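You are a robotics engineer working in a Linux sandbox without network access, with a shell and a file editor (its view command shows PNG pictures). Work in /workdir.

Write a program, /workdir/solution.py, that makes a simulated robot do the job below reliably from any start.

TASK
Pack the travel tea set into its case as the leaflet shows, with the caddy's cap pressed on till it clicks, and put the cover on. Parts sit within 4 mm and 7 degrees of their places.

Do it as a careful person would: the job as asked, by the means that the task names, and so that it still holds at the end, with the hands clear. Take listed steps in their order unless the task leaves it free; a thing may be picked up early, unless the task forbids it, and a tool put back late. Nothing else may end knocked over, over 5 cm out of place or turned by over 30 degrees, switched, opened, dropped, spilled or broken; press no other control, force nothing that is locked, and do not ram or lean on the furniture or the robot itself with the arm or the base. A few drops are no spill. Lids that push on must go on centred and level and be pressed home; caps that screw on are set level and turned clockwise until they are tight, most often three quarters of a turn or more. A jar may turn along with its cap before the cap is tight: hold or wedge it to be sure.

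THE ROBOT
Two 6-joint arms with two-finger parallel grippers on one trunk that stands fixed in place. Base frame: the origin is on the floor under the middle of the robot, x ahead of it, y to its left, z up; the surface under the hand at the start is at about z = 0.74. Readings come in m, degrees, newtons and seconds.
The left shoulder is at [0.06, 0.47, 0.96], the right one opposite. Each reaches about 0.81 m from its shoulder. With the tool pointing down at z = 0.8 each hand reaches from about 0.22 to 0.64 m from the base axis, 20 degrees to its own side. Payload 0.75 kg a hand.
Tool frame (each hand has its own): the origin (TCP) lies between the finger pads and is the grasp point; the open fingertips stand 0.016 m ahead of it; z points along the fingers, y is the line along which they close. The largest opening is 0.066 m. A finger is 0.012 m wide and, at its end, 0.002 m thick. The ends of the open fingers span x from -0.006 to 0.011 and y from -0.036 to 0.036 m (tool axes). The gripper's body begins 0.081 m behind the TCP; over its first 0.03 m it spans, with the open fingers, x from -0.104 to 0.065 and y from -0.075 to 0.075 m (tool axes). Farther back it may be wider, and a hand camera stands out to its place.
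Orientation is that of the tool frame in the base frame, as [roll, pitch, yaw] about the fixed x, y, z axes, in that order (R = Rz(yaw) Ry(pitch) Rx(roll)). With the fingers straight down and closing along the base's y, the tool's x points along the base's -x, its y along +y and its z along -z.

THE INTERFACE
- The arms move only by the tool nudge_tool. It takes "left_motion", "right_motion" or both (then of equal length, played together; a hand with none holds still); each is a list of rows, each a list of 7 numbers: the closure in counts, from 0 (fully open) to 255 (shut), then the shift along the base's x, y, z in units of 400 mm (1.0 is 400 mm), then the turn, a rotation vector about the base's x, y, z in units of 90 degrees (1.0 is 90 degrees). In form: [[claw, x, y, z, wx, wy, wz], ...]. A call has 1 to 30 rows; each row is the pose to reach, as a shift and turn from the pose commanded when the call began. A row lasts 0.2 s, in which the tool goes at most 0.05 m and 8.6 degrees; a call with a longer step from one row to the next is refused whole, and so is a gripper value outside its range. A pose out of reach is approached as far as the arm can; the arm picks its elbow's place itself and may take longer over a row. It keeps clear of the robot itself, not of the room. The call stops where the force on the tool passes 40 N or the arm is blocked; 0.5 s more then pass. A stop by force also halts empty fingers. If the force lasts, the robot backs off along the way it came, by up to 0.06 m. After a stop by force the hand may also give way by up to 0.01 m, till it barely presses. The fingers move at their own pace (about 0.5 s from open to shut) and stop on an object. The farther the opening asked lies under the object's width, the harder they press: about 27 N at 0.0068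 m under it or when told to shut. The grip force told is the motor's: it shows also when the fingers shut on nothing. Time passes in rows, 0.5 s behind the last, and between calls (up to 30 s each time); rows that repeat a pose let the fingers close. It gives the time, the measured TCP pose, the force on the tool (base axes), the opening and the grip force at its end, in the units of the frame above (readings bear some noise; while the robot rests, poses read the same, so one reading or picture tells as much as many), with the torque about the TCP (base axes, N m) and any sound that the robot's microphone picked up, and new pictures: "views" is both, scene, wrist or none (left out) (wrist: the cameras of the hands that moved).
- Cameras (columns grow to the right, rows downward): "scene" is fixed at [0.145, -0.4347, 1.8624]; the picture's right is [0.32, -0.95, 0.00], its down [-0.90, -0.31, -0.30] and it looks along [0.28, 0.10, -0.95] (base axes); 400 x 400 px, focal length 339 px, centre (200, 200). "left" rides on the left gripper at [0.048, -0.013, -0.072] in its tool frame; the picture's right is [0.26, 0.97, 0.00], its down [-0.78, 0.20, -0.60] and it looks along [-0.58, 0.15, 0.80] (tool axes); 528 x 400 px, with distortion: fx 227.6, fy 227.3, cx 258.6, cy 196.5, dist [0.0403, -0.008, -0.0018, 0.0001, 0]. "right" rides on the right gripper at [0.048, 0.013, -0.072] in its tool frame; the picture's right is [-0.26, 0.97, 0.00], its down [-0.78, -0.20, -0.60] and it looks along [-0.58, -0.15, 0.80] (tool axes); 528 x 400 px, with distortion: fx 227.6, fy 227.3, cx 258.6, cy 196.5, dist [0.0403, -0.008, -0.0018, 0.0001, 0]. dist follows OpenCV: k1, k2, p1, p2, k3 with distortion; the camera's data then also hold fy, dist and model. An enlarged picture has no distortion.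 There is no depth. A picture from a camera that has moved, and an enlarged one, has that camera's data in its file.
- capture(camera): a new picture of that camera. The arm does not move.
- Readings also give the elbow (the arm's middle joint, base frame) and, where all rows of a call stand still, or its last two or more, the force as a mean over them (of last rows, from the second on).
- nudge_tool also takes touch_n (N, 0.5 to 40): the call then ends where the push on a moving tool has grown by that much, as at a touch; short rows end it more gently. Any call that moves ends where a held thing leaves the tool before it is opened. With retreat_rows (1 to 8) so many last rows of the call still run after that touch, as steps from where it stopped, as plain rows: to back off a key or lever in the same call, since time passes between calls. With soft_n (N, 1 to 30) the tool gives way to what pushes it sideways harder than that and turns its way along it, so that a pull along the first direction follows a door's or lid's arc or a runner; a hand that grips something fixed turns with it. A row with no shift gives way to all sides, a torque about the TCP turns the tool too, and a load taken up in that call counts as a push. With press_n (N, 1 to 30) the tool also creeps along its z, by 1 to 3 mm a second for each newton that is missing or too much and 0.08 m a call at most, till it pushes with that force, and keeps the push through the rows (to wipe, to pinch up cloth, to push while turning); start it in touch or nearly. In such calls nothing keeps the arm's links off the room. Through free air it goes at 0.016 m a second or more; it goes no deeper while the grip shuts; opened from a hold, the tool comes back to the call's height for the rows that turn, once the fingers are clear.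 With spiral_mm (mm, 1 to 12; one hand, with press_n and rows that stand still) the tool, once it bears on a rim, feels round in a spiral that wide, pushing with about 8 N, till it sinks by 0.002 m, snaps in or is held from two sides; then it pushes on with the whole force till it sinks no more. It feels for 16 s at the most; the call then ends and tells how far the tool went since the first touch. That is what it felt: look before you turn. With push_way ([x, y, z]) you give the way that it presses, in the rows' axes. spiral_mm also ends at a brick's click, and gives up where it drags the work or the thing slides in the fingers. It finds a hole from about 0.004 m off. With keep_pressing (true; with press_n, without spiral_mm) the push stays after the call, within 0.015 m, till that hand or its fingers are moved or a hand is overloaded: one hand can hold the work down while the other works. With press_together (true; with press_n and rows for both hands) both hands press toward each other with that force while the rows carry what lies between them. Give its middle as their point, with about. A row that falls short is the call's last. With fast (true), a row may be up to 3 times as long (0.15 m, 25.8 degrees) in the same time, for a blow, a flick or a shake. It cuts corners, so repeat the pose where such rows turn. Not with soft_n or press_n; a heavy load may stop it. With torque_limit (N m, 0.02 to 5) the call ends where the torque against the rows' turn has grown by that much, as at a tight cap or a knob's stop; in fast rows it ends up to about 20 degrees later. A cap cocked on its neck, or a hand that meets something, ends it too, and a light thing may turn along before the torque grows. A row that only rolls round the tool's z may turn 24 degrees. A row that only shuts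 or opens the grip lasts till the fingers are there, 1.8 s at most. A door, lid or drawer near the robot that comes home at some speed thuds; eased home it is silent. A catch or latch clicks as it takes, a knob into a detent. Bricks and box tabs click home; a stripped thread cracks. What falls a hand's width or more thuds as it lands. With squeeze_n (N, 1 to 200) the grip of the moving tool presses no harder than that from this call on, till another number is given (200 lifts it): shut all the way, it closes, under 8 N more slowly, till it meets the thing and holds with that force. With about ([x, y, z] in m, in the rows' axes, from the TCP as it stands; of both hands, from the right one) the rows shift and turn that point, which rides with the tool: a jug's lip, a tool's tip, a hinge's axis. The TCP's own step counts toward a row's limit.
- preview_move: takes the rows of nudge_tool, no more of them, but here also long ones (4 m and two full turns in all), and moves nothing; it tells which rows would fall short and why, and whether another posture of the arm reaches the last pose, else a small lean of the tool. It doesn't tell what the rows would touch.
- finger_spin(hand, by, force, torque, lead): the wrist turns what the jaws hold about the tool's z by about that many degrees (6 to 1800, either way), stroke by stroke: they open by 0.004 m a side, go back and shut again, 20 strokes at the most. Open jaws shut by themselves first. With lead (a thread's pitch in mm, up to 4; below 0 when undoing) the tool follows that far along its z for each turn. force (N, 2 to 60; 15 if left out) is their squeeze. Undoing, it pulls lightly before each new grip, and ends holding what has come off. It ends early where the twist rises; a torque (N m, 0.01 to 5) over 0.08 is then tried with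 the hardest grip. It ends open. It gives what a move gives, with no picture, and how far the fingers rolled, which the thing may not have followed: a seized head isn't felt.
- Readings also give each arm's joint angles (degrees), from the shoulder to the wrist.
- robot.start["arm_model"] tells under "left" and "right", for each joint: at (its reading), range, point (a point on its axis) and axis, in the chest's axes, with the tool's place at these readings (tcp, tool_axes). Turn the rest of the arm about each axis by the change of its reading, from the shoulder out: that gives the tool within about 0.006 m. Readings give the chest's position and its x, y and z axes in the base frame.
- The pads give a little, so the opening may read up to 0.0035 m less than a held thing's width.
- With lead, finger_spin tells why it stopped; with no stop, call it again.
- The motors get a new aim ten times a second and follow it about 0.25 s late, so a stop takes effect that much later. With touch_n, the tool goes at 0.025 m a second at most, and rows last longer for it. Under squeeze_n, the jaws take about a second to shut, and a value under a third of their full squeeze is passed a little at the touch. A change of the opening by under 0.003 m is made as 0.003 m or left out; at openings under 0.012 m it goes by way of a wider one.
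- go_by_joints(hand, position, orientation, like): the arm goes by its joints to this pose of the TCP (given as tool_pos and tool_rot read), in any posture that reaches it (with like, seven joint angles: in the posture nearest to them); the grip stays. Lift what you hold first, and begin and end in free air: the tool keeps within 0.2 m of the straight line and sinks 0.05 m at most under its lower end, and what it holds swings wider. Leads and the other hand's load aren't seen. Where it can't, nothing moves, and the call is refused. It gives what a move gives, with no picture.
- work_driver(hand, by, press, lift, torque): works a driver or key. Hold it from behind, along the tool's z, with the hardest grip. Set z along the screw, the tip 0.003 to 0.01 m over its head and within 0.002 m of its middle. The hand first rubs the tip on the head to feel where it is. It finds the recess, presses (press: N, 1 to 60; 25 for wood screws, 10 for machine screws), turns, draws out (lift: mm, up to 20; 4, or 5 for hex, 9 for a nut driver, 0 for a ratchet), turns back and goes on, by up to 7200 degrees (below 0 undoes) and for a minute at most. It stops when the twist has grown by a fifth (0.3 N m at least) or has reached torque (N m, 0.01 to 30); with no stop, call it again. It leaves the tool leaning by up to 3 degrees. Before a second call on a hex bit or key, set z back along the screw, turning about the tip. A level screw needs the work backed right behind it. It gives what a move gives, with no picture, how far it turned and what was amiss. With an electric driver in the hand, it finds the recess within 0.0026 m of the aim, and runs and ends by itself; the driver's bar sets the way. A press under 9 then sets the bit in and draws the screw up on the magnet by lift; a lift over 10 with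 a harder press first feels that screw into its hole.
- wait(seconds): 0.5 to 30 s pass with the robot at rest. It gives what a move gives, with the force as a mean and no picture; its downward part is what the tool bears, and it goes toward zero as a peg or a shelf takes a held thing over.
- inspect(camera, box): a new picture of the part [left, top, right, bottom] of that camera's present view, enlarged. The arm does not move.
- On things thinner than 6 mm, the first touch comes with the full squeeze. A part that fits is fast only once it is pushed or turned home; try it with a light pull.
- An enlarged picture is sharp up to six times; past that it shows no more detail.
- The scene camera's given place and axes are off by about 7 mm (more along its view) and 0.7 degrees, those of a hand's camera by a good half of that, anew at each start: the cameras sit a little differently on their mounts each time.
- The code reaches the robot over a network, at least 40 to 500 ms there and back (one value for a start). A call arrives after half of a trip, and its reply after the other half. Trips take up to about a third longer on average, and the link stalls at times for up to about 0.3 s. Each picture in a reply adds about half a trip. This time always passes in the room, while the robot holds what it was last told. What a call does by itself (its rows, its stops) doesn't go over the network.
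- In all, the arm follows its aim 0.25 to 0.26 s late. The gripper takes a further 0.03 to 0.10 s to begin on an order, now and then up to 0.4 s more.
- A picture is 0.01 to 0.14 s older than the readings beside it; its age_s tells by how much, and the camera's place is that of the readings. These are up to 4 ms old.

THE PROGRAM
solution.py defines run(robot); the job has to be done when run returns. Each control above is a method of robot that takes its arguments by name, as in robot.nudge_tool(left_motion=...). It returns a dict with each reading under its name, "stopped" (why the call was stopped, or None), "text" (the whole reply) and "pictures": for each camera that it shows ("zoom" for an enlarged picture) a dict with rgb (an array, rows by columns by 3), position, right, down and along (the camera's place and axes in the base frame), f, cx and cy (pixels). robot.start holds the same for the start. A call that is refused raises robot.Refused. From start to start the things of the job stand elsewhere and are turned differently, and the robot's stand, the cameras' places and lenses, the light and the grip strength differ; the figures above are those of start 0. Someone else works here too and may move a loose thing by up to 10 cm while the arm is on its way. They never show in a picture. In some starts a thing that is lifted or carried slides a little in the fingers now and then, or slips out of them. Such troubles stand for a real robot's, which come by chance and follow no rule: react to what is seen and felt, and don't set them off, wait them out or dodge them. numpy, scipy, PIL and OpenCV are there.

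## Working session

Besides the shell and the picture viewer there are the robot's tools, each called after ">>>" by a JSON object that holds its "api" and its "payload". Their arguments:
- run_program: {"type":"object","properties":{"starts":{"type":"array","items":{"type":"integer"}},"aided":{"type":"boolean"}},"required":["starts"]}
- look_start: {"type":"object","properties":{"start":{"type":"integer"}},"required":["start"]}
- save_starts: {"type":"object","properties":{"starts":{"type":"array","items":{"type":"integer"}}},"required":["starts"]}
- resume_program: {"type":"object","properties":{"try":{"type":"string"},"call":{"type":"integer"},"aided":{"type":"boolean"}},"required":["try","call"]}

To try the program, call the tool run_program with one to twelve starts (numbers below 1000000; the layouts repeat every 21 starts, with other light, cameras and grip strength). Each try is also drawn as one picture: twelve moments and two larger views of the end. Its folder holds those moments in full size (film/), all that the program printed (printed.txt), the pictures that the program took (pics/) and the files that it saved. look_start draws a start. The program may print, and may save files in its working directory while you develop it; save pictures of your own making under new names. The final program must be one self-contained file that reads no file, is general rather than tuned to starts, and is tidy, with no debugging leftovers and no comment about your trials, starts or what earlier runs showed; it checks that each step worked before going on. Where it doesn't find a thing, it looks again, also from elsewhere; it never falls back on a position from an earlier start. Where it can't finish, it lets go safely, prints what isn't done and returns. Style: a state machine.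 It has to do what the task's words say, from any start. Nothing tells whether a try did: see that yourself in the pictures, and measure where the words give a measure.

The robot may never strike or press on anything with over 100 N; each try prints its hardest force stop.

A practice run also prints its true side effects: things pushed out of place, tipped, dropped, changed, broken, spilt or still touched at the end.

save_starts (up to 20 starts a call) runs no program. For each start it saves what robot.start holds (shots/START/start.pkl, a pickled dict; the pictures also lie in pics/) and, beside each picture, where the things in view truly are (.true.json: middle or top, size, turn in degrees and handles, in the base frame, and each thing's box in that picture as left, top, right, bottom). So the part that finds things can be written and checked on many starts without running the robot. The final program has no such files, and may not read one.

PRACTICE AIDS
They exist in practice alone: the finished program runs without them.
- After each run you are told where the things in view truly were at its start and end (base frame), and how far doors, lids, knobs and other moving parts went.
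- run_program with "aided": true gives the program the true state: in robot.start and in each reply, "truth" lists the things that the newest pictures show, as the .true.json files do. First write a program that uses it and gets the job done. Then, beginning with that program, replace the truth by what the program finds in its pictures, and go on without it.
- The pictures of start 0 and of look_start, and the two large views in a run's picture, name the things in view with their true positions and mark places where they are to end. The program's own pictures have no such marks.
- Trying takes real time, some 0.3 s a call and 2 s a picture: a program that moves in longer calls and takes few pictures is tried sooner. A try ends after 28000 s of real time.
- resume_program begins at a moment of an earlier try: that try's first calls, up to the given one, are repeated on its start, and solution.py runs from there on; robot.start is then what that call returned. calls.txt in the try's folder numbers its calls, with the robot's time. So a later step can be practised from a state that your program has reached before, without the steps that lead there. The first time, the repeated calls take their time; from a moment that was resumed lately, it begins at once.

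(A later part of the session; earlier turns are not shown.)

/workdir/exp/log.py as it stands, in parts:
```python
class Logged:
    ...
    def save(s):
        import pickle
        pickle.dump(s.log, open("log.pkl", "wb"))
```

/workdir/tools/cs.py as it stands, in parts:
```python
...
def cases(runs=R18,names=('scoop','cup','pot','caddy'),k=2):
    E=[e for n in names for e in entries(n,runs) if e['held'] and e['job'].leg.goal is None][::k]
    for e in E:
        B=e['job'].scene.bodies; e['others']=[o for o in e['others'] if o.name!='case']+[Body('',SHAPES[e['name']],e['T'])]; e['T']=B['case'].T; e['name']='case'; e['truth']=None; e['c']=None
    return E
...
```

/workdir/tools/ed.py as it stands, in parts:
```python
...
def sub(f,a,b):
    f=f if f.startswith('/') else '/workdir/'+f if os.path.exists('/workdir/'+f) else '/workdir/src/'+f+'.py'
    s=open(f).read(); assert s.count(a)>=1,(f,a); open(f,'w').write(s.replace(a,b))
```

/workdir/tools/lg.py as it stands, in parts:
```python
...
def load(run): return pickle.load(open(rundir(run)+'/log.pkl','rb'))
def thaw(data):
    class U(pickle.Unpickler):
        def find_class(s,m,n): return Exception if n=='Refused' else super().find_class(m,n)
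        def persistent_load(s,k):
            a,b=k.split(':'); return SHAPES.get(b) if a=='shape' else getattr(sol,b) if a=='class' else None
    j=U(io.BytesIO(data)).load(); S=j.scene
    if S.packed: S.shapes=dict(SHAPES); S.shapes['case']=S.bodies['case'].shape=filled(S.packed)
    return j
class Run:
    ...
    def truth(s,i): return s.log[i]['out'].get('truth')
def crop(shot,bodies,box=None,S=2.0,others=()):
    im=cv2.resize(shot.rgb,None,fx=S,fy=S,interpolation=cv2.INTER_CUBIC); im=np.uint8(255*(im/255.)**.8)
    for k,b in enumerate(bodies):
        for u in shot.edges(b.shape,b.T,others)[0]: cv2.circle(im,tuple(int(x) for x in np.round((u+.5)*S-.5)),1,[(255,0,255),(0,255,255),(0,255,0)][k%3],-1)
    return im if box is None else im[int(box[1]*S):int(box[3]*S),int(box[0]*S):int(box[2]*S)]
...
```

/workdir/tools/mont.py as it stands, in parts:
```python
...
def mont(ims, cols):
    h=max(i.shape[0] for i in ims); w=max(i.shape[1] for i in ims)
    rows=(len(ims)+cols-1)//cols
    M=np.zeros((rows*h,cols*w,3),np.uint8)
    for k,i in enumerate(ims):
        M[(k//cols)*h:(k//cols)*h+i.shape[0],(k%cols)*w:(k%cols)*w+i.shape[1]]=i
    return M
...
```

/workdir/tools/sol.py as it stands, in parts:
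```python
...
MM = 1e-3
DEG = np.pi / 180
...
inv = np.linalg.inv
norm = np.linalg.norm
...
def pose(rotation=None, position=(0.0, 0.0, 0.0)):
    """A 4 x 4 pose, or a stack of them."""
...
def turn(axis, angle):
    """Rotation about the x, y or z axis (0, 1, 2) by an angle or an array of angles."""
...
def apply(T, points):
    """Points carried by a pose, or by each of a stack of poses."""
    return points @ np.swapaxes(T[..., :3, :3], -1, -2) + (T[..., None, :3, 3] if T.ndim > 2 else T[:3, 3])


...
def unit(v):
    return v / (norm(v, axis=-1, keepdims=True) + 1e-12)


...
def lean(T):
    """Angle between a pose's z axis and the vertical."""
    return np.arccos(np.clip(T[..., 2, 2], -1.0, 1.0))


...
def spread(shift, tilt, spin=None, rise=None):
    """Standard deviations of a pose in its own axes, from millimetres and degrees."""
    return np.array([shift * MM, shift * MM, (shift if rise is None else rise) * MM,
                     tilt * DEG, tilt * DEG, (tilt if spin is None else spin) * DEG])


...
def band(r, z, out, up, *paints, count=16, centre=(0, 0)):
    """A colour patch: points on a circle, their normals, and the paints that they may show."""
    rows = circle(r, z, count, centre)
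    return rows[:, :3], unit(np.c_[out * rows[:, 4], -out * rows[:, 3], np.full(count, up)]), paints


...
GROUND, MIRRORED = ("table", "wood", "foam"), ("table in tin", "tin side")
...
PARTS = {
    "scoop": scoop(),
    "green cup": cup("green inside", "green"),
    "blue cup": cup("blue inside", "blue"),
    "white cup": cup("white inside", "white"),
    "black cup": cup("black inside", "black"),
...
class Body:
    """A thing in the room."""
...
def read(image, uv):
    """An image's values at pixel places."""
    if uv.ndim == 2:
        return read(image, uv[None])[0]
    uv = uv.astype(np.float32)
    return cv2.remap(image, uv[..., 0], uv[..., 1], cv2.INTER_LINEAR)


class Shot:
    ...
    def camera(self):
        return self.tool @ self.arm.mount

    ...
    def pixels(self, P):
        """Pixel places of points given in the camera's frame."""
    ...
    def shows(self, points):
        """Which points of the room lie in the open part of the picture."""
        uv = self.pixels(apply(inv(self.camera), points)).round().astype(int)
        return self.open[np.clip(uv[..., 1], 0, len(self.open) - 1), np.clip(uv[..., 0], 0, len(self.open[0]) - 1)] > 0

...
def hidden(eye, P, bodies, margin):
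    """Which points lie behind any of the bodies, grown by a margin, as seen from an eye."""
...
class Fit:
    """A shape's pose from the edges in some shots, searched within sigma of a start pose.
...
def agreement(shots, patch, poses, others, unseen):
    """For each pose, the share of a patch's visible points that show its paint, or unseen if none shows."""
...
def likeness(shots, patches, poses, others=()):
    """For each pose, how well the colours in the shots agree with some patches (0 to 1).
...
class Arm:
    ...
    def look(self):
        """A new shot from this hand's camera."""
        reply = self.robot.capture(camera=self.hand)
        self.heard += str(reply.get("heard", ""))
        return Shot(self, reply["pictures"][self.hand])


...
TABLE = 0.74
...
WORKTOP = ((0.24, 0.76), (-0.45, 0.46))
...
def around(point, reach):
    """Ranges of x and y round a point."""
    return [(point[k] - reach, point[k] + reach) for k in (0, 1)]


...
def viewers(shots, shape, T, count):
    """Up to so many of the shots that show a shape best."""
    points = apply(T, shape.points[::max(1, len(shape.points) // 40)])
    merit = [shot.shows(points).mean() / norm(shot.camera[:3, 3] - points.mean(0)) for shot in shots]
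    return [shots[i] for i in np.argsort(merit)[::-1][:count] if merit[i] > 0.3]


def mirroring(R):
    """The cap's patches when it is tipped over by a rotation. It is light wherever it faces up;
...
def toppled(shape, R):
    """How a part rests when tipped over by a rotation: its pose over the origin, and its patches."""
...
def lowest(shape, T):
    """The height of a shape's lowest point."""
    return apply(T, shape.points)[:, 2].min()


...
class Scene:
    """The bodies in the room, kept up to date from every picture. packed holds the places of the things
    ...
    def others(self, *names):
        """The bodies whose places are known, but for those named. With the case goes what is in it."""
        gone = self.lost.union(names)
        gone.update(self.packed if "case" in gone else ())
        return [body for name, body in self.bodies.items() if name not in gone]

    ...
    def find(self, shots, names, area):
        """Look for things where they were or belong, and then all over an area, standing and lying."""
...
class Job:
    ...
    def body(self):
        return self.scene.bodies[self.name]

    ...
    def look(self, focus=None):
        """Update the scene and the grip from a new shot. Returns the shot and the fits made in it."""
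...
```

```bash
cd /workdir/tools; cat > y1.py <<'EOF'
# y1.py: list the infuser searches of dev runs
from lg import *
def searches(d,name='infuser'):
    R=Run(d); keys=[k for k in R.snaps if k[0]=='state']
    for a,b in zip(keys,keys[1:]):
        if a[2]!='search': continue
        j=thaw(R.snaps[a])
        if j.name!=name: continue
        looks=[k[1] for k in R.snaps if k[0]=='look' and a[1]<k[1]<=b[1] and k[1] in R.files]
        if not looks: continue
        ts=[t for i in looks for t in R.truth(i) or [] if NAMES.get(t['name'])==name]
        yield R,a,b,j,looks,(ts[-1] if ts else None)
if __name__=='__main__':
  for d in sorted(glob.glob('../runs/040*')):
    d=os.path.basename(d)
    for R,a,b,j,looks,t in searches(d):
        S=thaw(R.snaps[b]).scene; T=S.bodies['infuser'].T
        print(d,a[1],len(looks),t and (t['centre'],t['tilt'],t['yaw']),'LOST' if 'infuser' in S.lost else ((apply(T,PARTS['infuser'].middle)-(t['centre'] if t else 0))/MM,round(lean(T)/DEG)))
EOF
python y1.py
```

```text
040_start10 137 3 ([0.467, 0.03, 0.774], 27, 149.0) (array([-1.36,  6.38,  0.02]), 27)
040_start17 112 3 ([0.516, 0.079, 0.766], 0, -91.0) (array([-0.84,  0.98,  0.3 ]), 0)
040_start2 82 2 ([0.69, -0.145, 0.766], 73, 107.0) LOST
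040_start2 87 17 ([0.69, -0.145, 0.766], 73, 107.0) LOST
040_start2 123 2 ([0.69, -0.145, 0.766], 73, 107.0) LOST
040_start2 130 17 ([0.69, -0.145, 0.766], 73, 107.0) LOST
040_start2 166 2 ([0.69, -0.145, 0.766], 73, 107.0) (array([ -32.71, -193.19,   -2.69]), 54)
040_start20 87 3 ([0.375, -0.15, 0.765], 81, -51.0) (array([6.45, 2.91, 4.68]), 65)
040_start357 210 3 ([0.536, -0.145, 0.773], 81, -144.0) LOST
040_start357 217 17 ([0.536, -0.145, 0.773], 81, -144.0) LOST
040_start357 256 3 ([0.536, -0.145, 0.773], 81, -144.0) LOST
040_start357 263 17 ([0.536, -0.145, 0.773], 81, -144.0) LOST
040_start357 302 3 ([0.536, -0.145, 0.773], 81, -144.0) (array([-104.37,  -89.91,   17.53]), 104)
040_start368 117 3 ([0.52, 0.014, 0.769], 97, -150.0) LOST
040_start368 127 17 ([0.52, 0.014, 0.769], 97, -150.0) LOST
040_start368 164 3 ([0.52, 0.014, 0.769], 97, -150.0) LOST
040_start368 173 17 ([0.52, 0.014, 0.769], 97, -150.0) LOST
040_start368 209 3 ([0.52, 0.014, 0.769], 97, -150.0) (array([ -63.63, -118.73,   23.73]), 71)
040_start4 109 3 ([0.483, 0.084, 0.766], 0, -163.0) (array([-0.66, -1.91,  0.3 ]), 0)
040_start4 137 3 ([0.505, -0.007, 0.768], 49, -176.0) (array([-1.34, -2.39, -0.9 ]), 48)
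040_start5 91 3 ([0.471, 0.057, 0.773], 81, -48.0) (array([ 0.67,  4.02, -0.  ]), 81)
040_start6 97 3 ([0.538, 0.143, 0.766], 0, -129.0) (array([-1.3 , -0.86,  0.3 ]), 0)
040_start8 119 3 ([0.619, 0.004, 0.766], 76, 174.0) LOST
040_start8 126 17 ([0.619, 0.004, 0.766], 76, 174.0) LOST
040_start8 162 3 ([0.619, 0.004, 0.766], 76, 174.0) LOST
040_start8 171 17 ([0.619, 0.004, 0.766], 76, 174.0) LOST
040_start8 207 3 ([0.619, 0.004, 0.766], 76, 174.0) (array([-185.73,  -66.64,    3.49]), 79)
```

```bash
cd /workdir/tools; cat > y2.py <<'EOF'
# y2.py: cache lying-infuser cases with the true pose (yaw searched), draw them
from y1 import *
inf=PARTS['infuser']; cases=[]; ims=[]
for d in ('040_start2','040_start20','040_start357','040_start368','040_start4','040_start5','040_start8','040_start10'):
    seen=[]
    for R,a,b,j,looks,t in searches(d):
        if len(looks)>4 or t['tilt']<20: continue
        shots=[R.look(i)[2] for i in looks]; S=thaw(R.snaps[b]).scene; S.lost.add('infuser'); others=S.others('infuser')
        best=None
        for az in np.arange(0,360,15):
            Rm=turn(2,az*DEG)@turn(0,t['tilt']*DEG); T=pose(Rm,np.array(t['centre'])-Rm@inf.middle)
            f=Fit(shots,inf,T,spread(2.5,5),others,pose(None,t['centre']))
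            if best is None or f.support>best[0].support: best=(f,az)
        f,az=best
        print(d,a[1],t['centre'],t['tilt'],t['yaw'],'az',az,'sup %.2f n %d'%(f.support,f.count),(apply(f.T,inf.middle)-t['centre'])/MM,'lean %.0f'%(lean(f.T)/DEG),flush=True)
        cases.append((d,a,b,looks,f.T,t))
        if not seen:
          for s in shots:
            c=s.pixels(apply(inv(s.camera),np.array(t['centre'])[None]))[0].astype(int); c=np.clip(c,[55,55],[528-55,400-55])
            ims.append(crop(s,[Body('i',inf,f.T)],(c[0]-55,c[1]-55,c[0]+55,c[1]+55),3,others))
        seen.append(1)
pickle.dump(cases,open('../out/infcases.pkl','wb'))
save(mont(ims,6),'m1') if 0 else None
n=6; ims+= [np.zeros_like(ims[0])]*(-len(ims)%n)
cv2.imwrite('../out/m1.png',np.vstack([np.hstack(ims[i:i+n]) for i in range(0,len(ims),n)])[...,::-1])
EOF
time python y2.py
```

```text
040_start2 82 [0.69, -0.145, 0.766] 73 107.0 az 120 sup 0.58 n 199 [ 1.44 -1.11 -0.27] lean 71
040_start2 123 [0.69, -0.145, 0.766] 73 107.0 az 30 sup 0.61 n 95 [-3.97  3.16  0.39] lean 68
040_start2 166 [0.69, -0.145, 0.766] 73 107.0 az 30 sup 0.59 n 167 [-1.77 -5.04 -0.3 ] lean 65
040_start20 87 [0.375, -0.15, 0.765] 81 -51.0 az 315 sup 0.62 n 256 [-1.91  3.91  3.8 ] lean 81
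040_start357 210 [0.536, -0.145, 0.773] 81 -144.0 az 30 sup 0.69 n 375 [ 0.43 -4.83 -0.46] lean 80
040_start357 256 [0.536, -0.145, 0.773] 81 -144.0 az 30 sup 0.65 n 389 [ 1.29 -4.22 -0.46] lean 80
040_start357 302 [0.536, -0.145, 0.773] 81 -144.0 az 15 sup 0.68 n 391 [ 1.73 -3.83 -0.12] lean 80
040_start368 117 [0.52, 0.014, 0.769] 97 -150.0 az 30 sup 0.59 n 211 [-1.5  -0.05  0.11] lean 103
040_start368 164 [0.52, 0.014, 0.769] 97 -150.0 az 15 sup 0.66 n 217 [-0.65 -0.05 -0.27] lean 100
040_start368 209 [0.52, 0.014, 0.769] 97 -150.0 az 15 sup 0.68 n 213 [-0.53 -0.33 -0.52] lean 98
040_start4 137 [0.505, -0.007, 0.768] 49 -176.0 az 210 sup 0.77 n 365 [-0.92 -2.94  0.01] lean 49
040_start5 91 [0.471, 0.057, 0.773] 81 -48.0 az 300 sup 0.75 n 358 [0.54 4.19 0.08] lean 81
040_start8 119 [0.619, 0.004, 0.766] 76 174.0 az 0 sup 0.69 n 180 [-3.19  1.88  2.81] lean 75
040_start8 162 [0.619, 0.004, 0.766] 76 174.0 az 15 sup 0.77 n 171 [-0.92  0.4   1.05] lean 75
040_start8 207 [0.619, 0.004, 0.766] 76 174.0 az 0 sup 0.75 n 172 [-0.28  0.7   1.94] lean 76
040_start10 137 [0.467, 0.03, 0.774] 27 149.0 az 345 sup 0.68 n 452 [-0.19  7.05  3.1 ] lean 27
real	0m25.980s
user	0m46.804s
sys	0m0.982s
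```

View /workdir/out/m1.png

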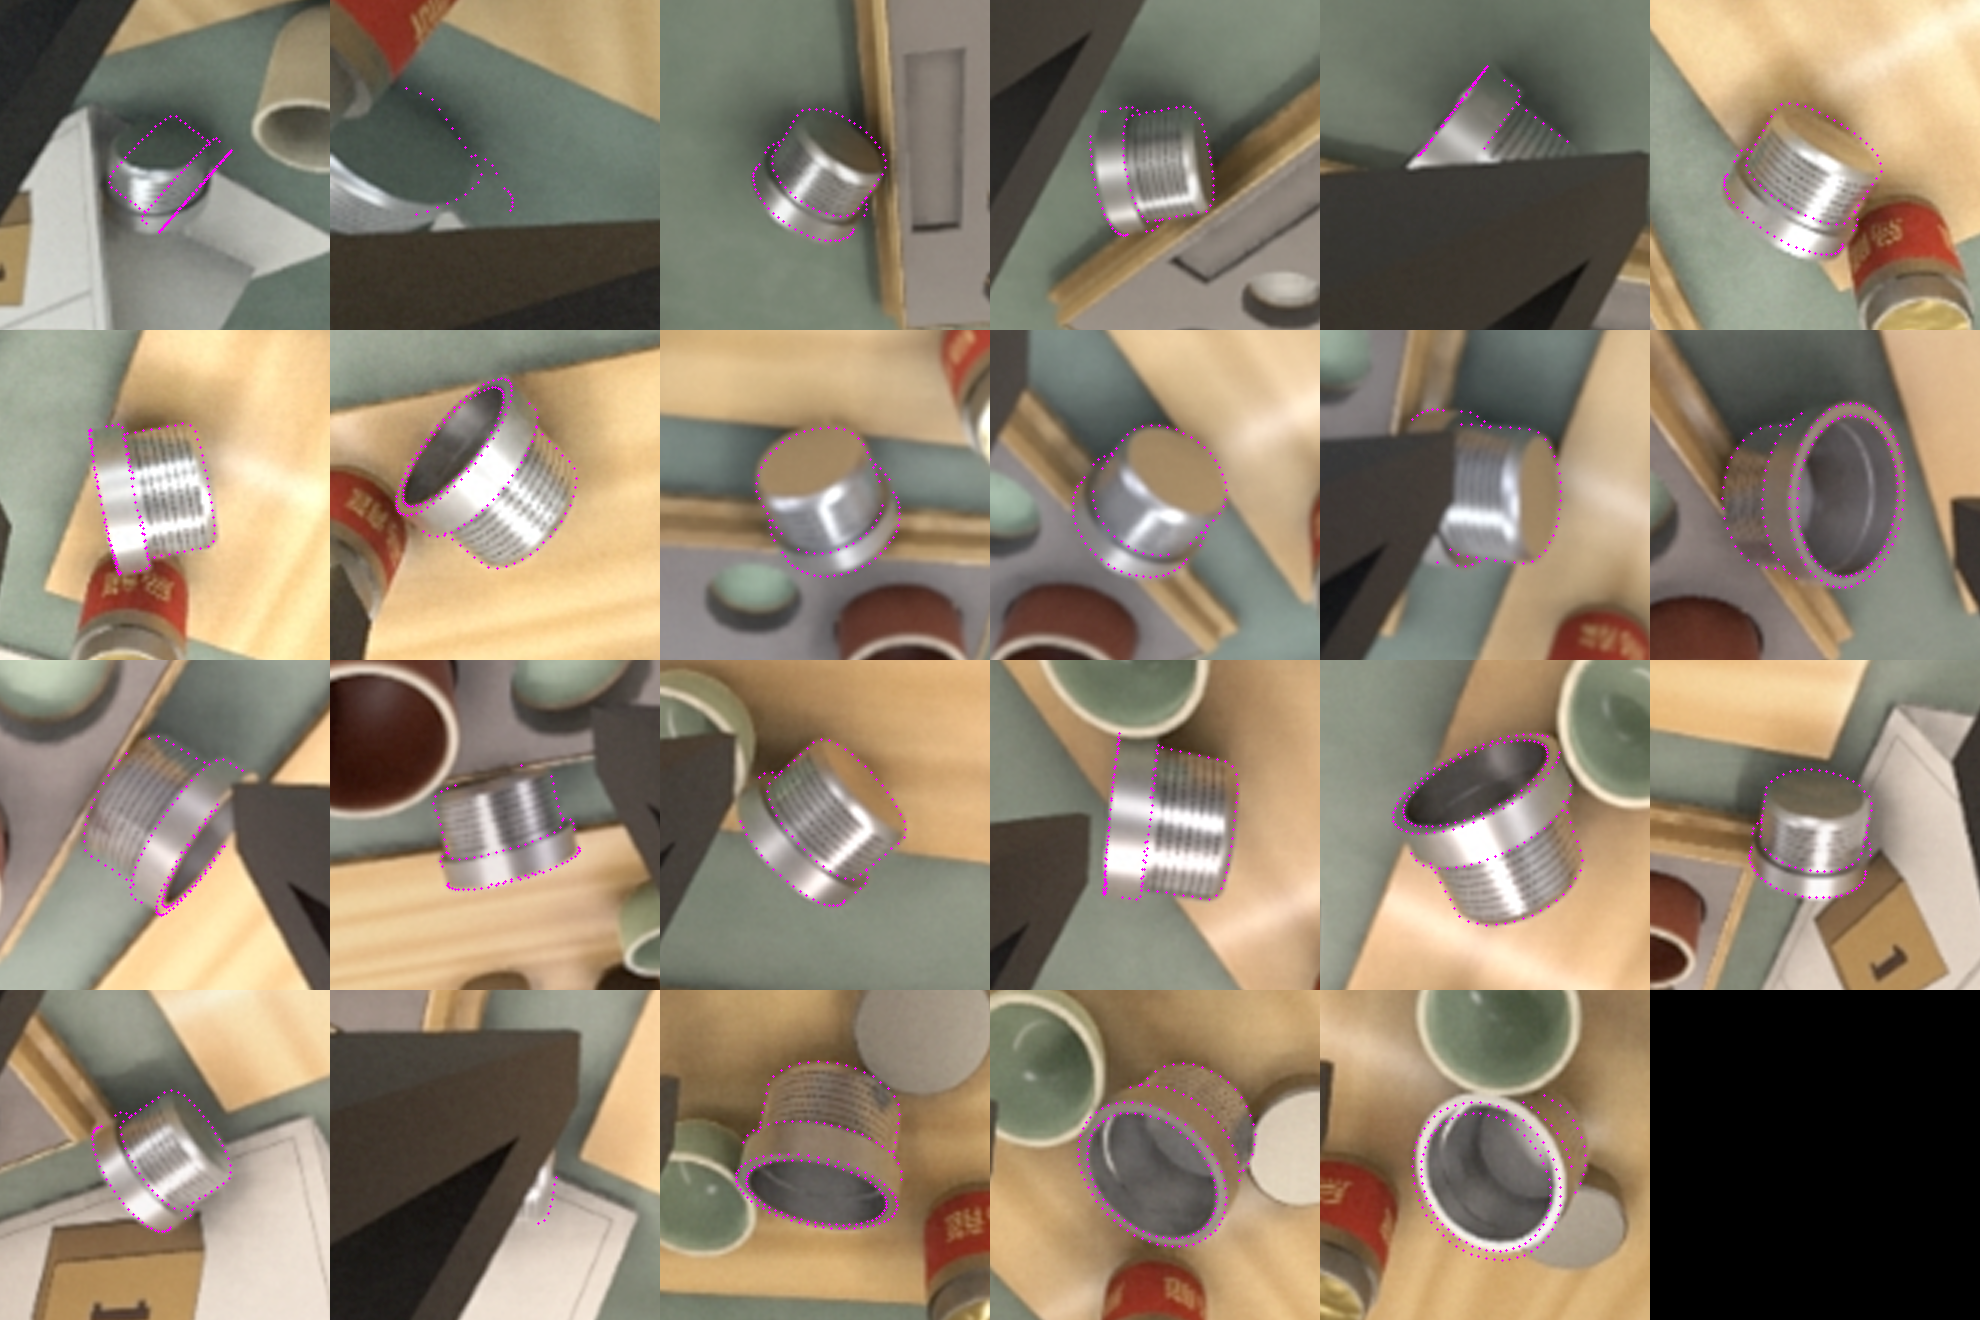

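```bash
cd /workdir/tools; cat > y3.py <<'EOF'
# y3.py: colours of the lying infuser by surface and rise
from y1 import *
inf=PARTS['infuser']; cases=pickle.load(open('../out/infcases.pkl','rb')); runs={}
surf={'collar':band(26.9,31,1,0,count=48),'mesh':band(23.1,13,1,0,count=48),'sole':band(12,0,0,-1),'rim':band(25.2,36.6,0,1,count=32),'inside':band(12,37,0,1)}
data=collections.defaultdict(list)
for d,a,b,looks,T,t in cases:
    if d=='040_start2' or (d,a[1]) in(('040_start357',302),('040_start368',209),('040_start8',207)): continue
    R=runs.setdefault(d,Run(d)); shots=[R.look(i)[2] for i in looks]; S=thaw(R.snaps[b]).scene; others=S.others('infuser')
    pt=toppled(inf,T[:3,:3])[1]
    print(d,a[1],'lean %.0f'%(lean(T)/DEG),[round(float(agreement(shots,p,T[None],others,.45)[0]),2) for p in pt],'like %.2f'%likeness(shots,pt,T[None],others)[0])
    for s in shots:
        for k,(P,N,_) in surf.items():
            W=apply(T,P); n=N@T[:3,:3].T; v=unit(s.camera[:3,3]-W); f=(n*v).sum(1); ok=(f>.3)&s.shows(W)&~hidden(s.camera[:3,3],W,others,1.5*MM)
            c=read(s.colour,s.pixels(apply(inv(s.camera),W))); refl=2*f[:,None]*n-v
            for i in np.flatnonzero(ok): data[k].append(np.r_[c[i],n[i,2],refl[i,2]])
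for k,v in data.items():
    v=np.array(v)
    for lo,hi in((-1,-.3),(-.3,0),(0,.3),(.3,.5),(.5,.7),(.7,.85),(.85,1.1)):
        m=(v[:,3]>=lo)&(v[:,3]<hi)
        if m.sum()>4: print(k,lo,hi,m.sum(),np.percentile(v[m,:3],[10,50,90],axis=0).T.round(2).tolist())
EOF
python y3.py
```

```text
040_start20 87 lean 81 [0.92, 0.45, 0.45, 0.28, 0.81] like 0.53
040_start357 210 lean 80 [0.87, 0.47, 0.53, 0.07, 0.8] like 0.44
040_start357 256 lean 80 [0.85, 0.47, 0.43, 0.07, 0.81] like 0.42
040_start368 117 lean 103 [0.89, 0.45, 0.45, 0.05, 0.84] like 0.41
040_start368 164 lean 100 [0.9, 0.45, 0.45, 0.01, 0.84] like 0.37
040_start4 137 lean 49 [0.86, 0.68, 0.86, 0.45, 0.62] like 0.68
040_start5 91 lean 81 [0.86, 0.47, 0.78, 0.07, 0.87] like 0.49
040_start8 119 lean 75 [0.88, 0.45, 0.45, 0.39, 0.7] like 0.55
040_start8 162 lean 75 [0.88, 0.45, 0.45, 0.35, 0.65] like 0.53
040_start10 137 lean 27 [0.58, 0.7, 0.95, 0.45, 0.74] like 0.66
collar -0.3 0 14 [[0.61, 0.73, 1.61], [-0.17, -0.1, -0.01], [-0.08, -0.06, 0.02]]
collar 0 0.3 46 [[0.71, 0.85, 1.32], [-0.11, 0.02, 0.16], [-0.29, -0.13, -0.03]]
collar 0.3 0.5 66 [[0.82, 0.97, 1.14], [-0.05, 0.06, 0.15], [-0.23, -0.11, -0.02]]
collar 0.5 0.7 65 [[0.89, 1.15, 1.49], [-0.06, -0.02, 0.08], [-0.09, 0.0, 0.08]]
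collar 0.7 0.85 80 [[0.89, 1.16, 1.57], [-0.06, -0.02, 0.09], [-0.07, 0.01, 0.08]]
collar 0.85 1.1 150 [[1.07, 1.41, 1.72], [-0.07, -0.02, 0.01], [-0.02, 0.04, 0.08]]
mesh -0.3 0 15 [[0.54, 0.64, 0.87], [-0.13, -0.07, 0.15], [-0.3, -0.04, -0.01]]
mesh 0 0.3 53 [[0.66, 0.83, 1.02], [-0.11, 0.11, 0.15], [-0.27, -0.17, -0.02]]
mesh 0.3 0.5 70 [[0.72, 0.85, 1.04], [-0.07, 0.07, 0.13], [-0.18, -0.09, 0.01]]
mesh 0.5 0.7 68 [[0.82, 1.01, 1.33], [-0.06, -0.02, 0.05], [-0.05, 0.02, 0.08]]
mesh 0.7 0.85 89 [[0.87, 1.12, 1.43], [-0.05, -0.02, 0.03], [-0.03, 0.03, 0.07]]
mesh 0.85 1.1 166 [[1.01, 1.25, 1.66], [-0.05, -0.02, -0.01], [0.01, 0.04, 0.08]]
sole -0.3 0 48 [[0.29, 0.62, 0.73], [-0.07, 0.01, 0.06], [-0.18, -0.14, -0.09]]
sole 0 0.3 96 [[0.93, 1.08, 1.15], [0.16, 0.18, 0.19], [-0.36, -0.34, -0.28]]
rim 0 0.3 58 [[0.83, 0.99, 1.34], [-0.11, -0.03, 0.13], [-0.2, -0.05, 0.04]]
rim 0.5 0.7 32 [[1.11, 1.14, 1.17], [-0.03, 0.01, 0.07], [-0.1, -0.03, 0.0]]
rim 0.85 1.1 96 [[0.9, 1.12, 1.57], [-0.04, 0.03, 0.1], [-0.17, -0.04, 0.05]]
inside 0 0.3 24 [[0.33, 0.5, 0.88], [-0.04, -0.01, 0.01], [-0.0, 0.03, 0.05]]
inside 0.5 0.7 16 [[0.52, 0.73, 0.97], [-0.04, -0.02, -0.01], [0.02, 0.06, 0.07]]
inside 0.85 1.1 48 [[0.58, 0.71, 0.84], [-0.05, -0.04, -0.03], [0.05, 0.07, 0.08]]
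```

```bash
cd /workdir/tools; cat ed.py; cat > e1.py <<'EOF'
from ed import sub
sub('f_find','''def mirroring(R):
    """The cap's patches when it is tipped over by a rotation. It is light wherever it faces up;
    elsewhere it mirrors the ground, or is dark inside."""
    light, rest = [], []
    for points, normals, paints in (band(22.7, 7, 1, 0, *MIRRORED, count=32), band(21.4, 0, 0, -1, *MIRRORED),
                                    band(11, 0, 0, -1, "dark tin"), band(12, 16, 0, 1, *MIRRORED)):
        rise = normals @ R[2]
        light.append((points[rise > 0.45], normals[rise > 0.45], ("dull tin",)))
''','''def mirroring(shape, R):
    """A bright metal part's patches when it is tipped over by a rotation. It is light wherever it faces up;
    elsewhere it mirrors the ground, or is dark inside."""
    light, rest, (sheen, faces) = [], [], METALS[shape]
    for points, normals, paints in faces:
        rise = normals @ R[2]
        light.append((points[rise > 0.45], normals[rise > 0.45], sheen))
''')
sub('f_find','''    if shape is PARTS["cap"]:
        patches = mirroring(R)
''','''    if shape in METALS:
        patches = mirroring(shape, R)
''')
sub('b_shapes','''CUPS, TALL = (''','''# The bright metal parts: their paints where they face up, and their faces with the paints that show sideways.
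METALS = {
    PARTS["cap"]: (("dull tin",), [band(22.7, 7, 1, 0, *MIRRORED, count=32), band(21.4, 0, 0, -1, *MIRRORED),
                                   band(11, 0, 0, -1, "dark tin"), band(12, 16, 0, 1, *MIRRORED)]),
    PARTS["infuser"]: (("dull steel", "steel inside"),
                       [band(26.9, 31, 1, 0, "mesh", "mesh lit", count=32),
                        band(23.1, 11, 1, 0, "mesh", "mesh lit", count=32),
                        band(12, 37, 0, 1, "dark steel"), band(12, 0, 0, -1, "mesh", "wood", "table in tin")]),
}
CUPS, TALL = (''')
sub('b_shapes','''band(34, 0, 1, 0.3, *GROUND)], sole="steel lit"),''','''band(34, 0, 1, 0.3, *GROUND)]),''')
sub('b_shapes','''    "table in tin": (0.42, -0.07, -0.09, 0.16, 0.025, 0.028),
''','''    "table in tin": (0.42, -0.07, -0.09, 0.16, 0.025, 0.028), "dull steel": (1.28, -0.025, 0.035, 0.28, 0.028, 0.035),
    "dark steel": (0.58, -0.015, 0.03, 0.22, 0.025, 0.03),
''')
EOF
python e1.py; cat > y4.py <<'EOF'
# y4.py: replay the infuser searches, with the best true and false candidates
from y1 import *
inf=PARTS['infuser']; big=len(sys.argv)>2
for d in sys.argv[1].split(','):
    n=0
    for R,a,b,j,looks,t in searches(d):
        if (len(looks)>4)!=big or t is None: continue
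        n+=1
        if n>2-big: break
        shots=[R.look(i)[2] for i in looks]; S=thaw(R.snaps[b]).scene; S.bodies['infuser'].T=j.scene.bodies['infuser'].T
        area=around(j.body.middle,.16) if len(looks)<5 else WORKTOP
        seen=[]; j0=Scene.judge
        def judge(s,shots,name,T):
            r=j0(s,shots,name,T); seen.append((r[0],norm(apply(r[1],inf.middle)-t['centre'])/MM,lean(r[1])/DEG)); return r
        Scene.judge=judge; t0=time.time(); S.find(shots,['infuser'],area); Scene.judge=j0; T=S.bodies['infuser'].T
        seen.sort(reverse=True)
        print(d,a[1],len(looks),t['tilt'],'->','LOST' if 'infuser' in S.lost else ((apply(T,inf.middle)-t['centre'])/MM,round(lean(T)/DEG),T[:3,2]),'%.0fs'%(time.time()-t0),
              'near',np.array([s for s in seen if s[1]<15][:3]).round(2).tolist(),'far',np.array([s for s in seen if s[1]>=15][:1]).round(2).tolist(),flush=True)
EOF
export OMP_NUM_THREADS=1; (python y4.py 040_start357,040_start368,040_start10,040_start4 > /tmp/a.txt 2>&1 &  python y4.py 040_start8,040_start2,040_start20,040_start5 >/tmp/b.txt 2>&1; wait); cat /tmp/a.txt /tmp/b.txt
```

```text
import os
def sub(f,a,b):
    f=f if f.startswith('/') else '/workdir/'+f if os.path.exists('/workdir/'+f) else '/workdir/src/'+f+'.py'
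    s=open(f).read(); assert s.count(a)>=1,(f,a); open(f,'w').write(s.replace(a,b))
040_start357 210 3 81 -> (array([ 0.33, -4.88, -0.13]), 80, array([ 0.49, -0.86,  0.17])) 13s near [[0.48, 4.9, 80.49], [0.35, 14.17, 111.37], [0.29, 9.47, 89.56]] far [[0.43, 194.05, 105.36]]
040_start357 256 3 81 -> (array([-115.21, -151.99,   21.55]), 106, array([-0.93,  0.26, -0.27])) 16s near [[0.44, 4.45, 80.45], [0.36, 14.04, 112.22], [0.33, 12.97, 171.46]] far [[0.45, 191.94, 105.78]]
040_start368 117 3 97 -> (array([-1.47, -0.05,  0.03]), 105, array([ 0.43, -0.87, -0.25])) 17s near [[0.37, 1.47, 104.58], [0.0, 12.24, 56.46], [0.0, 8.65, 76.77]] far [[0.1, 95.74, 38.63]]
040_start368 164 3 97 -> (array([-0.69, -0.03, -0.23]), 100, array([ 0.44, -0.88, -0.17])) 20s near [[0.42, 0.73, 99.5], [0.27, 6.02, 171.94], [0.0, 6.22, 80.68]] far [[0.11, 94.58, 45.52]]
040_start10 137 3 27 -> (array([-0.16,  6.66,  2.47]), 27, array([-0.09, -0.44,  0.89])) 17s near [[0.41, 7.11, 26.77], [0.4, 6.45, 172.57], [0.35, 8.48, 89.26]] far [[0.34, 167.08, 144.61]]
040_start4 109 3 0 -> (array([0.24, 0.44, 0.3 ]), 0, array([-0., -0.,  1.])) 2s near [[0.54, 0.92, 0.04]] far [[0.13, 170.96, 0.03]]
040_start4 137 3 49 -> (array([ 169.16, -152.03,   -1.14]), 148, array([-0.53,  0.03, -0.85])) 21s near [[0.0, 10.59, 0.04], [0.0, 8.03, 170.24]] far [[0.47, 227.44, 148.2]]
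040_start8 119 3 76 -> (array([-2.09, -0.5 , -2.77]), 168, array([ 0.02,  0.21, -0.98])) 13s near [[0.38, 3.51, 167.96], [0.36, 6.9, 88.9], [0.32, 10.74, 111.46]] far [[0.36, 15.75, 61.99]]
040_start8 162 3 76 -> (array([-0.42,  1.49, -1.25]), 161, array([ 0.14,  0.3 , -0.94])) 15s near [[0.4, 1.99, 160.84], [0.25, 14.96, 78.59], [0.0, 14.86, 71.82]] far [[0.35, 191.49, 78.71]]
040_start2 82 2 73 -> (array([68.09, 34.4 ,  7.78]), 37, array([0.59, 0.14, 0.79])) 4s near [] far [[0.43, 76.69, 37.41]]
040_start2 123 2 73 -> (array([42.27, 30.18,  3.43]), 105, array([-0.8 , -0.54, -0.25])) 10s near [] far [[0.33, 52.05, 104.51]]
040_start20 87 3 81 -> (array([-2.2 ,  4.46,  4.96]), 81, array([-0.59, -0.79,  0.16])) 15s near [[0.42, 7.02, 81.04], [0.0, 12.07, 56.21], [0.0, 10.12, 176.28]] far [[0.11, 192.79, 3.22]]
040_start5 91 3 81 -> (array([0.55, 4.32, 0.05]), 81, array([-0.66, -0.74,  0.16])) 19s near [[0.48, 4.35, 80.76], [0.48, 4.41, 80.93], [0.26, 2.98, 74.89]] far [[0.33, 206.5, 7.81]]
```

```bash
cd /workdir/tools; cat > y5.py <<'EOF'
# y5.py: cache the 3-shot infuser searches and all judged poses; draw the best false ones
from y1 import *
inf=PARTS['infuser']; ims=[]
for d in sys.argv[1].split(','):
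    d,at=d.split(':'); d='040_start'+d
    for R,a,b,j,looks,t in searches(d):
        if a[1]!=int(at): continue
        shots=[R.look(i)[2] for i in looks]; S=thaw(R.snaps[b]).scene; S.bodies['infuser'].T=j.scene.bodies['infuser'].T
        area=around(j.body.middle,.16) if len(looks)<5 else WORKTOP
        seen=[]; j0=Scene.judge
        def judge(s,shots,name,T):
            r=j0(s,shots,name,T); seen.append(r); return r
        Scene.judge=judge; S.find(shots,['infuser'],area); Scene.judge=j0
        seen.sort(key=lambda r:-r[0]); o=S.others('infuser')
        for sc,T in seen[:2]:
            v=viewers(shots,inf,T,5); f=Fit(v,inf,T,spread(1,1),o); pt=toppled(inf,T[:3,:3])[1] if lean(T)>35*DEG else inf.patches
            print(d,at,'%.2f'%sc,(apply(T,inf.middle)-t['centre'])/MM,'lean %.0f sup %.2f n %d low %.0f'%(lean(T)/DEG,f.support,f.count,(lowest(inf,T)-TABLE)/MM),[(p[2][0],round(float(agreement(v,p,T[None],o,.45)[0]),2)) for p in pt])
            for s in (shots+shots)[:3]:
                c=s.pixels(apply(inv(s.camera),apply(T,inf.middle)[None]))[0].astype(int); c=np.clip(c,[55,55],[528-55,400-55])
                ims.append(crop(s,[Body('i',inf,T)],(c[0]-55,c[1]-55,c[0]+55,c[1]+55),2.5,o)[:274,:274])
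n=6; ims+= [np.zeros_like(ims[0])]*(-len(ims)%n)
cv2.imwrite('../out/m1.png',np.vstack([np.hstack(ims[i:i+n]) for i in range(0,len(ims),n)])[...,::-1])
EOF
python y5.py 357:256,4:137,8:119,8:162,2:82
```

```text
040_start357 256 0.45 [-115.21 -151.99   21.55] lean 106 sup 0.79 n 156 low 24 [('dull steel', 0.51), ('dull steel', 0.82), ('mesh', 0.91), ('mesh', 0.91), ('dark steel', 0.45), ('mesh', 0.45), ('table', 0.78)]
040_start357 256 0.44 [ 1.22 -4.28 -0.16] lean 80 sup 0.65 n 391 low 7 [('dull steel', 0.75), ('dull steel', 0.77), ('mesh', 0.95), ('mesh', 0.86), ('dark steel', 0.64), ('mesh', 0.73), ('table', 0.81)]
040_start4 137 0.47 [ 169.16 -152.03   -1.14] lean 148 sup 0.64 n 216 low -3 [('dull steel', 0.34), ('dull steel', 0.95), ('dull steel', 0.93), ('mesh', 0.8), ('mesh', 0.89), ('table', 0.68)]
040_start4 137 0.43 [ -76.83 -176.74   23.78] lean 106 sup 0.70 n 167 low 21 [('dull steel', 0.89), ('dull steel', 0.87), ('mesh', 0.92), ('mesh', 0.92), ('dark steel', 0.45), ('mesh', 0.45), ('table', 0.6)]
040_start8 119 0.38 [-2.09 -0.5  -2.77] lean 168 sup 0.48 n 181 low -0 [('dull steel', 0.89), ('mesh', 0.88), ('mesh', 0.93), ('table', 0.69)]
040_start8 119 0.36 [-0.36 15.38  3.36] lean 62 sup 0.51 n 362 low 1 [('dull steel', 0.9), ('dull steel', 0.69), ('dull steel', 0.82), ('mesh', 0.94), ('mesh', 0.84), ('table', 0.58)]
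040_start8 162 0.40 [-0.42  1.49 -1.25] lean 161 sup 0.53 n 186 low -1 [('dull steel', 0.87), ('mesh', 0.88), ('mesh', 0.92), ('table', 0.65)]
040_start8 162 0.35 [-183.42  -53.8    11.32] lean 79 sup 0.68 n 136 low 11 [('dull steel', 0.73), ('dull steel', 0.82), ('mesh', 0.81), ('mesh', 0.88), ('dark steel', 0.45), ('mesh', 0.29), ('table', 0.48)]
040_start2 82 0.43 [68.09 34.4   7.78] lean 37 sup 0.69 n 173 low 6 [('dull steel', 0.84), ('dull steel', 0.86), ('dull steel', 0.45), ('mesh', 0.83), ('mesh', 0.8), ('table', 0.71)]
040_start2 82 0.30 [17.69 61.22  2.38] lean 33 sup 0.83 n 149 low 2 [('steel inside', 0.45), ('steel', 0.45), ('mesh', 0.38), ('table', 0.56)]
```

View /workdir/out/m1.png

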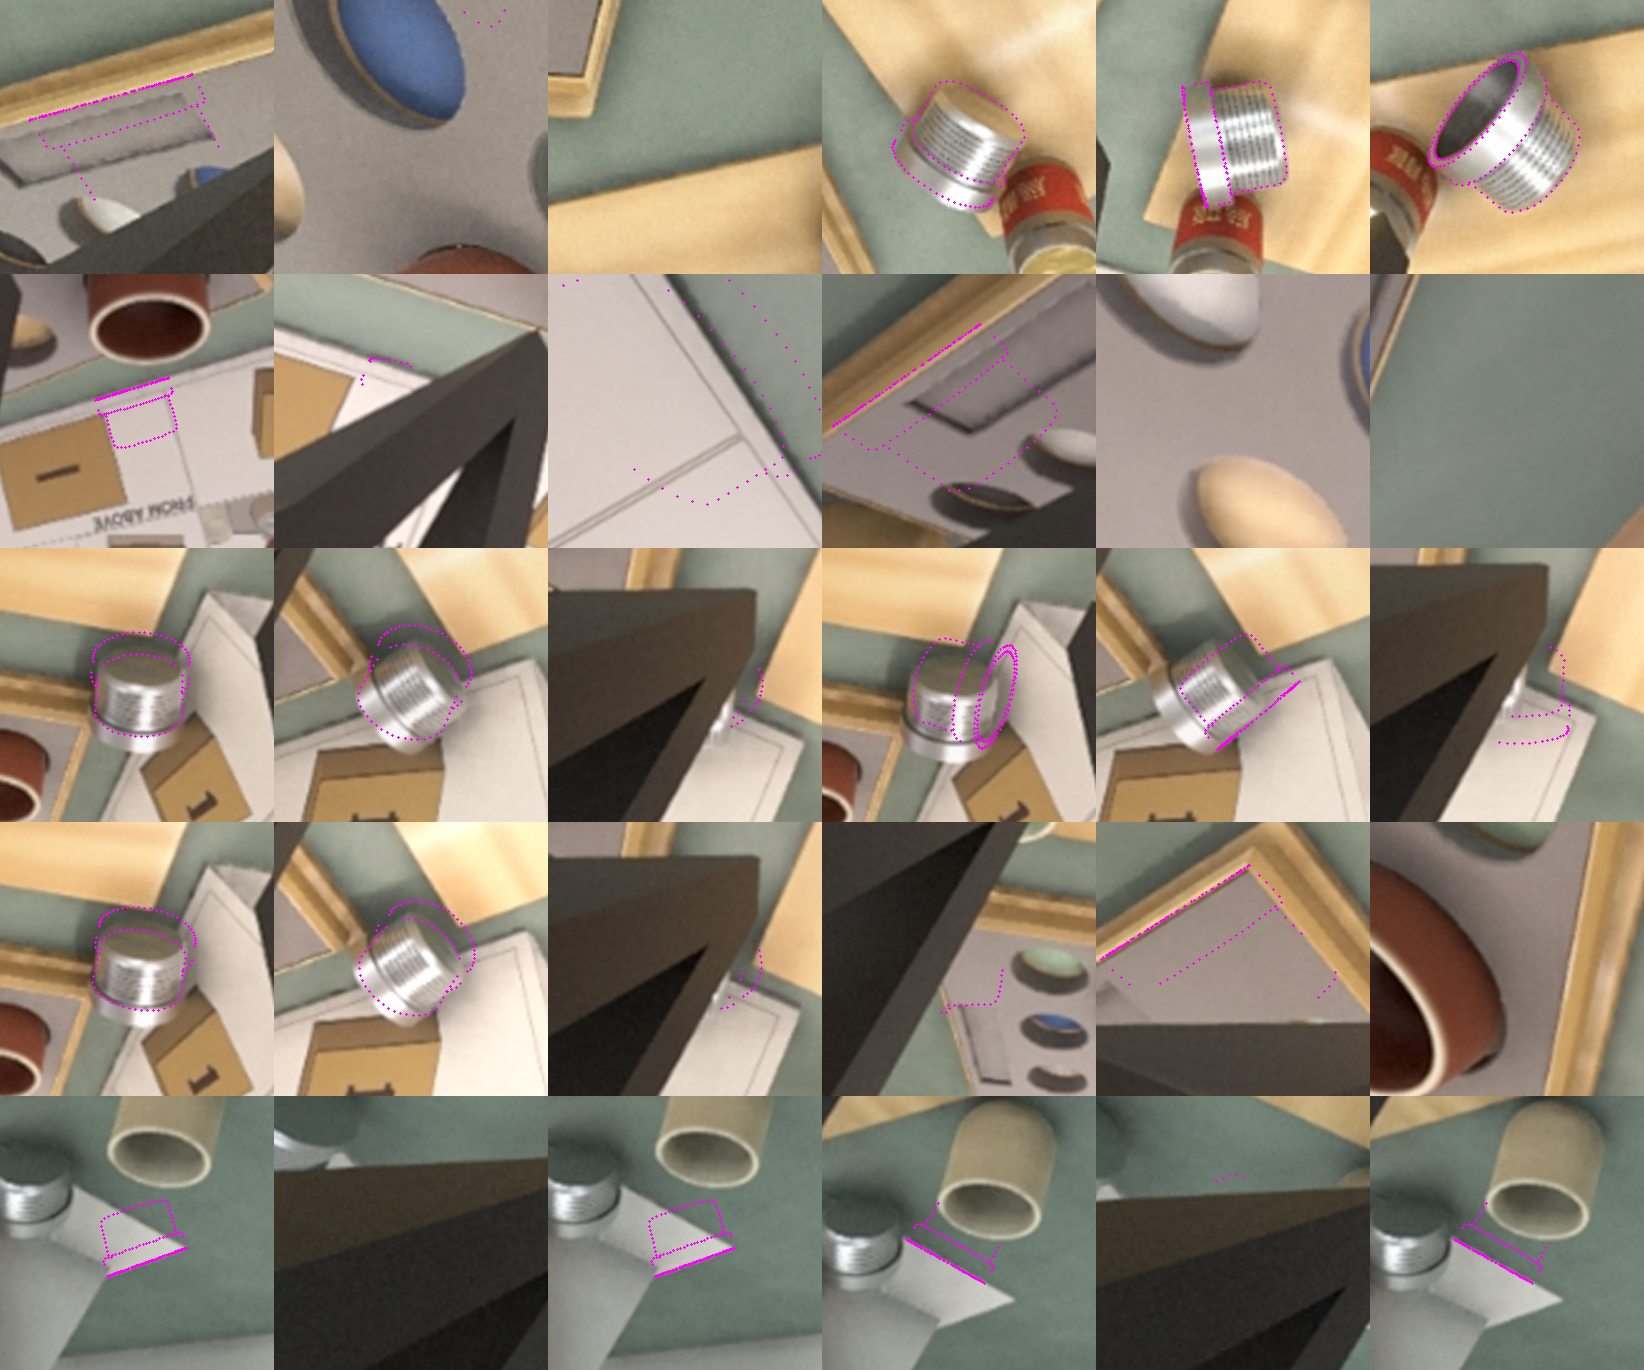

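```bash
cd /workdir/tools; cat > e2.py <<'EOF'
from ed import sub
sub('b_shapes','''                       [band(26.9, 31, 1, 0, "mesh", "mesh lit", count=32),
                        band(23.1, 11, 1, 0, "mesh", "mesh lit", count=32),
''','''                       [band(np.tile([26.9, 23.1, 23.1], 18), np.tile([31, 18, 7], 18), 1, 0, "mesh", count=54),
''')
sub('c_view','''        """A shape's visible drawn edges, and its silhouettes where they keep clear of those."""
''','''        """A shape's visible drawn edges, and its silhouettes where they keep clear of those.
        A plain ring that is seen edge on is left to the silhouette."""
''')
sub('c_view','''        for piece, count, low, high in shape.outlines:
''','''        if fallen and shape.round:
            parts[0] = parts[0][(parts[0][:, 6] != 0) | (np.abs(unit(eye - parts[0][:, :3])[:, 2]) > 0.2)]
        for piece, count, low, high in shape.outlines:
''')
EOF
python e2.py;  export OMP_NUM_THREADS=1; (python y4.py 040_start357,040_start368,040_start10,040_start4 > /tmp/a.txt 2>&1 &  python y4.py 040_start8,040_start2,040_start20,040_start5 >/tmp/b.txt 2>&1; wait); cat /tmp/a.txt /tmp/b.txt
```

```text
040_start357 210 3 81 -> (array([ 0.27, -5.03,  0.06]), 80, array([ 0.49, -0.85,  0.17])) 6s near [[0.42, 5.03, 80.39], [0.0, 9.74, 0.03]] far [[0.14, 142.64, 0.25]]
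040_start357 256 3 81 -> (array([ 1.06, -4.39,  0.33]), 81, array([ 0.49, -0.86,  0.16])) 13s near [[0.43, 4.53, 80.62], [0.34, 14.01, 112.94], [0.32, 7.96, 79.45]] far [[0.35, 16.41, 161.27]]
040_start368 117 3 97 -> (array([-1.68,  0.17,  0.45]), 104, array([ 0.42, -0.87, -0.25])) 15s near [[0.37, 1.75, 104.27], [0.0, 9.8, 78.07], [0.0, 9.46, 92.97]] far [[0.15, 81.73, 107.12]]
040_start368 164 3 97 -> (array([-0.73,  0.1 , -0.23]), 99, array([ 0.43, -0.89, -0.15])) 17s near [[0.41, 0.77, 98.91], [0.26, 6.02, 171.94], [0.0, 12.57, 93.19]] far [[0.06, 81.97, 0.11]]
040_start10 137 3 27 -> (array([-0.16,  6.66,  2.47]), 27, array([-0.09, -0.44,  0.89])) 14s near [[0.41, 7.11, 26.77], [0.36, 6.34, 81.14], [0.36, 5.12, 160.3]] far [[0.23, 136.2, 138.72]]
040_start4 109 3 0 -> (array([0.24, 0.44, 0.3 ]), 0, array([-0., -0.,  1.])) 2s near [[0.54, 0.92, 0.04]] far [[0.13, 170.96, 0.03]]
040_start4 137 3 49 -> (array([-0.97, -2.96,  0.04]), 49, array([-0.16,  0.74,  0.66])) 6s near [[0.49, 3.11, 48.94], [0.35, 3.32, 48.29], [0.0, 2.04, 57.26]] far [[0.15, 89.79, 4.4]]
040_start8 119 3 76 -> (array([-3.13,  2.44,  3.6 ]), 74, array([ 0.15, -0.95,  0.28])) 12s near [[0.43, 5.36, 74.03], [0.42, 5.2, 74.86], [0.31, 7.2, 88.14]] far [[0.3, 19.15, 98.99]]
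040_start8 162 3 76 -> (array([-1.06,  0.64,  1.24]), 75, array([ 0.14, -0.96,  0.25])) 14s near [[0.48, 1.76, 75.35], [0.46, 1.85, 75.19], [0.33, 4.91, 176.44]] far [[0.08, 104.49, 3.19]]
040_start2 82 2 73 -> (array([17.69, 61.22,  2.38]), 33, array([ 0.13, -0.52,  0.84])) 7s near [] far [[0.3, 63.77, 32.58]]
040_start2 123 2 73 -> LOST 7s near [] far [[0.2, 62.94, 104.96]]
040_start20 87 3 81 -> (array([-2.2 ,  4.46,  4.88]), 81, array([-0.6 , -0.79,  0.16])) 14s near [[0.33, 6.97, 81.03], [0.2, 11.33, 108.9], [0.0, 5.65, 86.46]] far [[0.11, 192.79, 3.22]]
040_start5 91 3 81 -> (array([0.55, 4.32, 0.05]), 81, array([-0.66, -0.74,  0.16])) 5s near [[0.5, 4.36, 80.74], [0.0, 14.56, 0.03], [0.0, 9.21, 67.97]] far [[0.33, 206.5, 7.81]]
```

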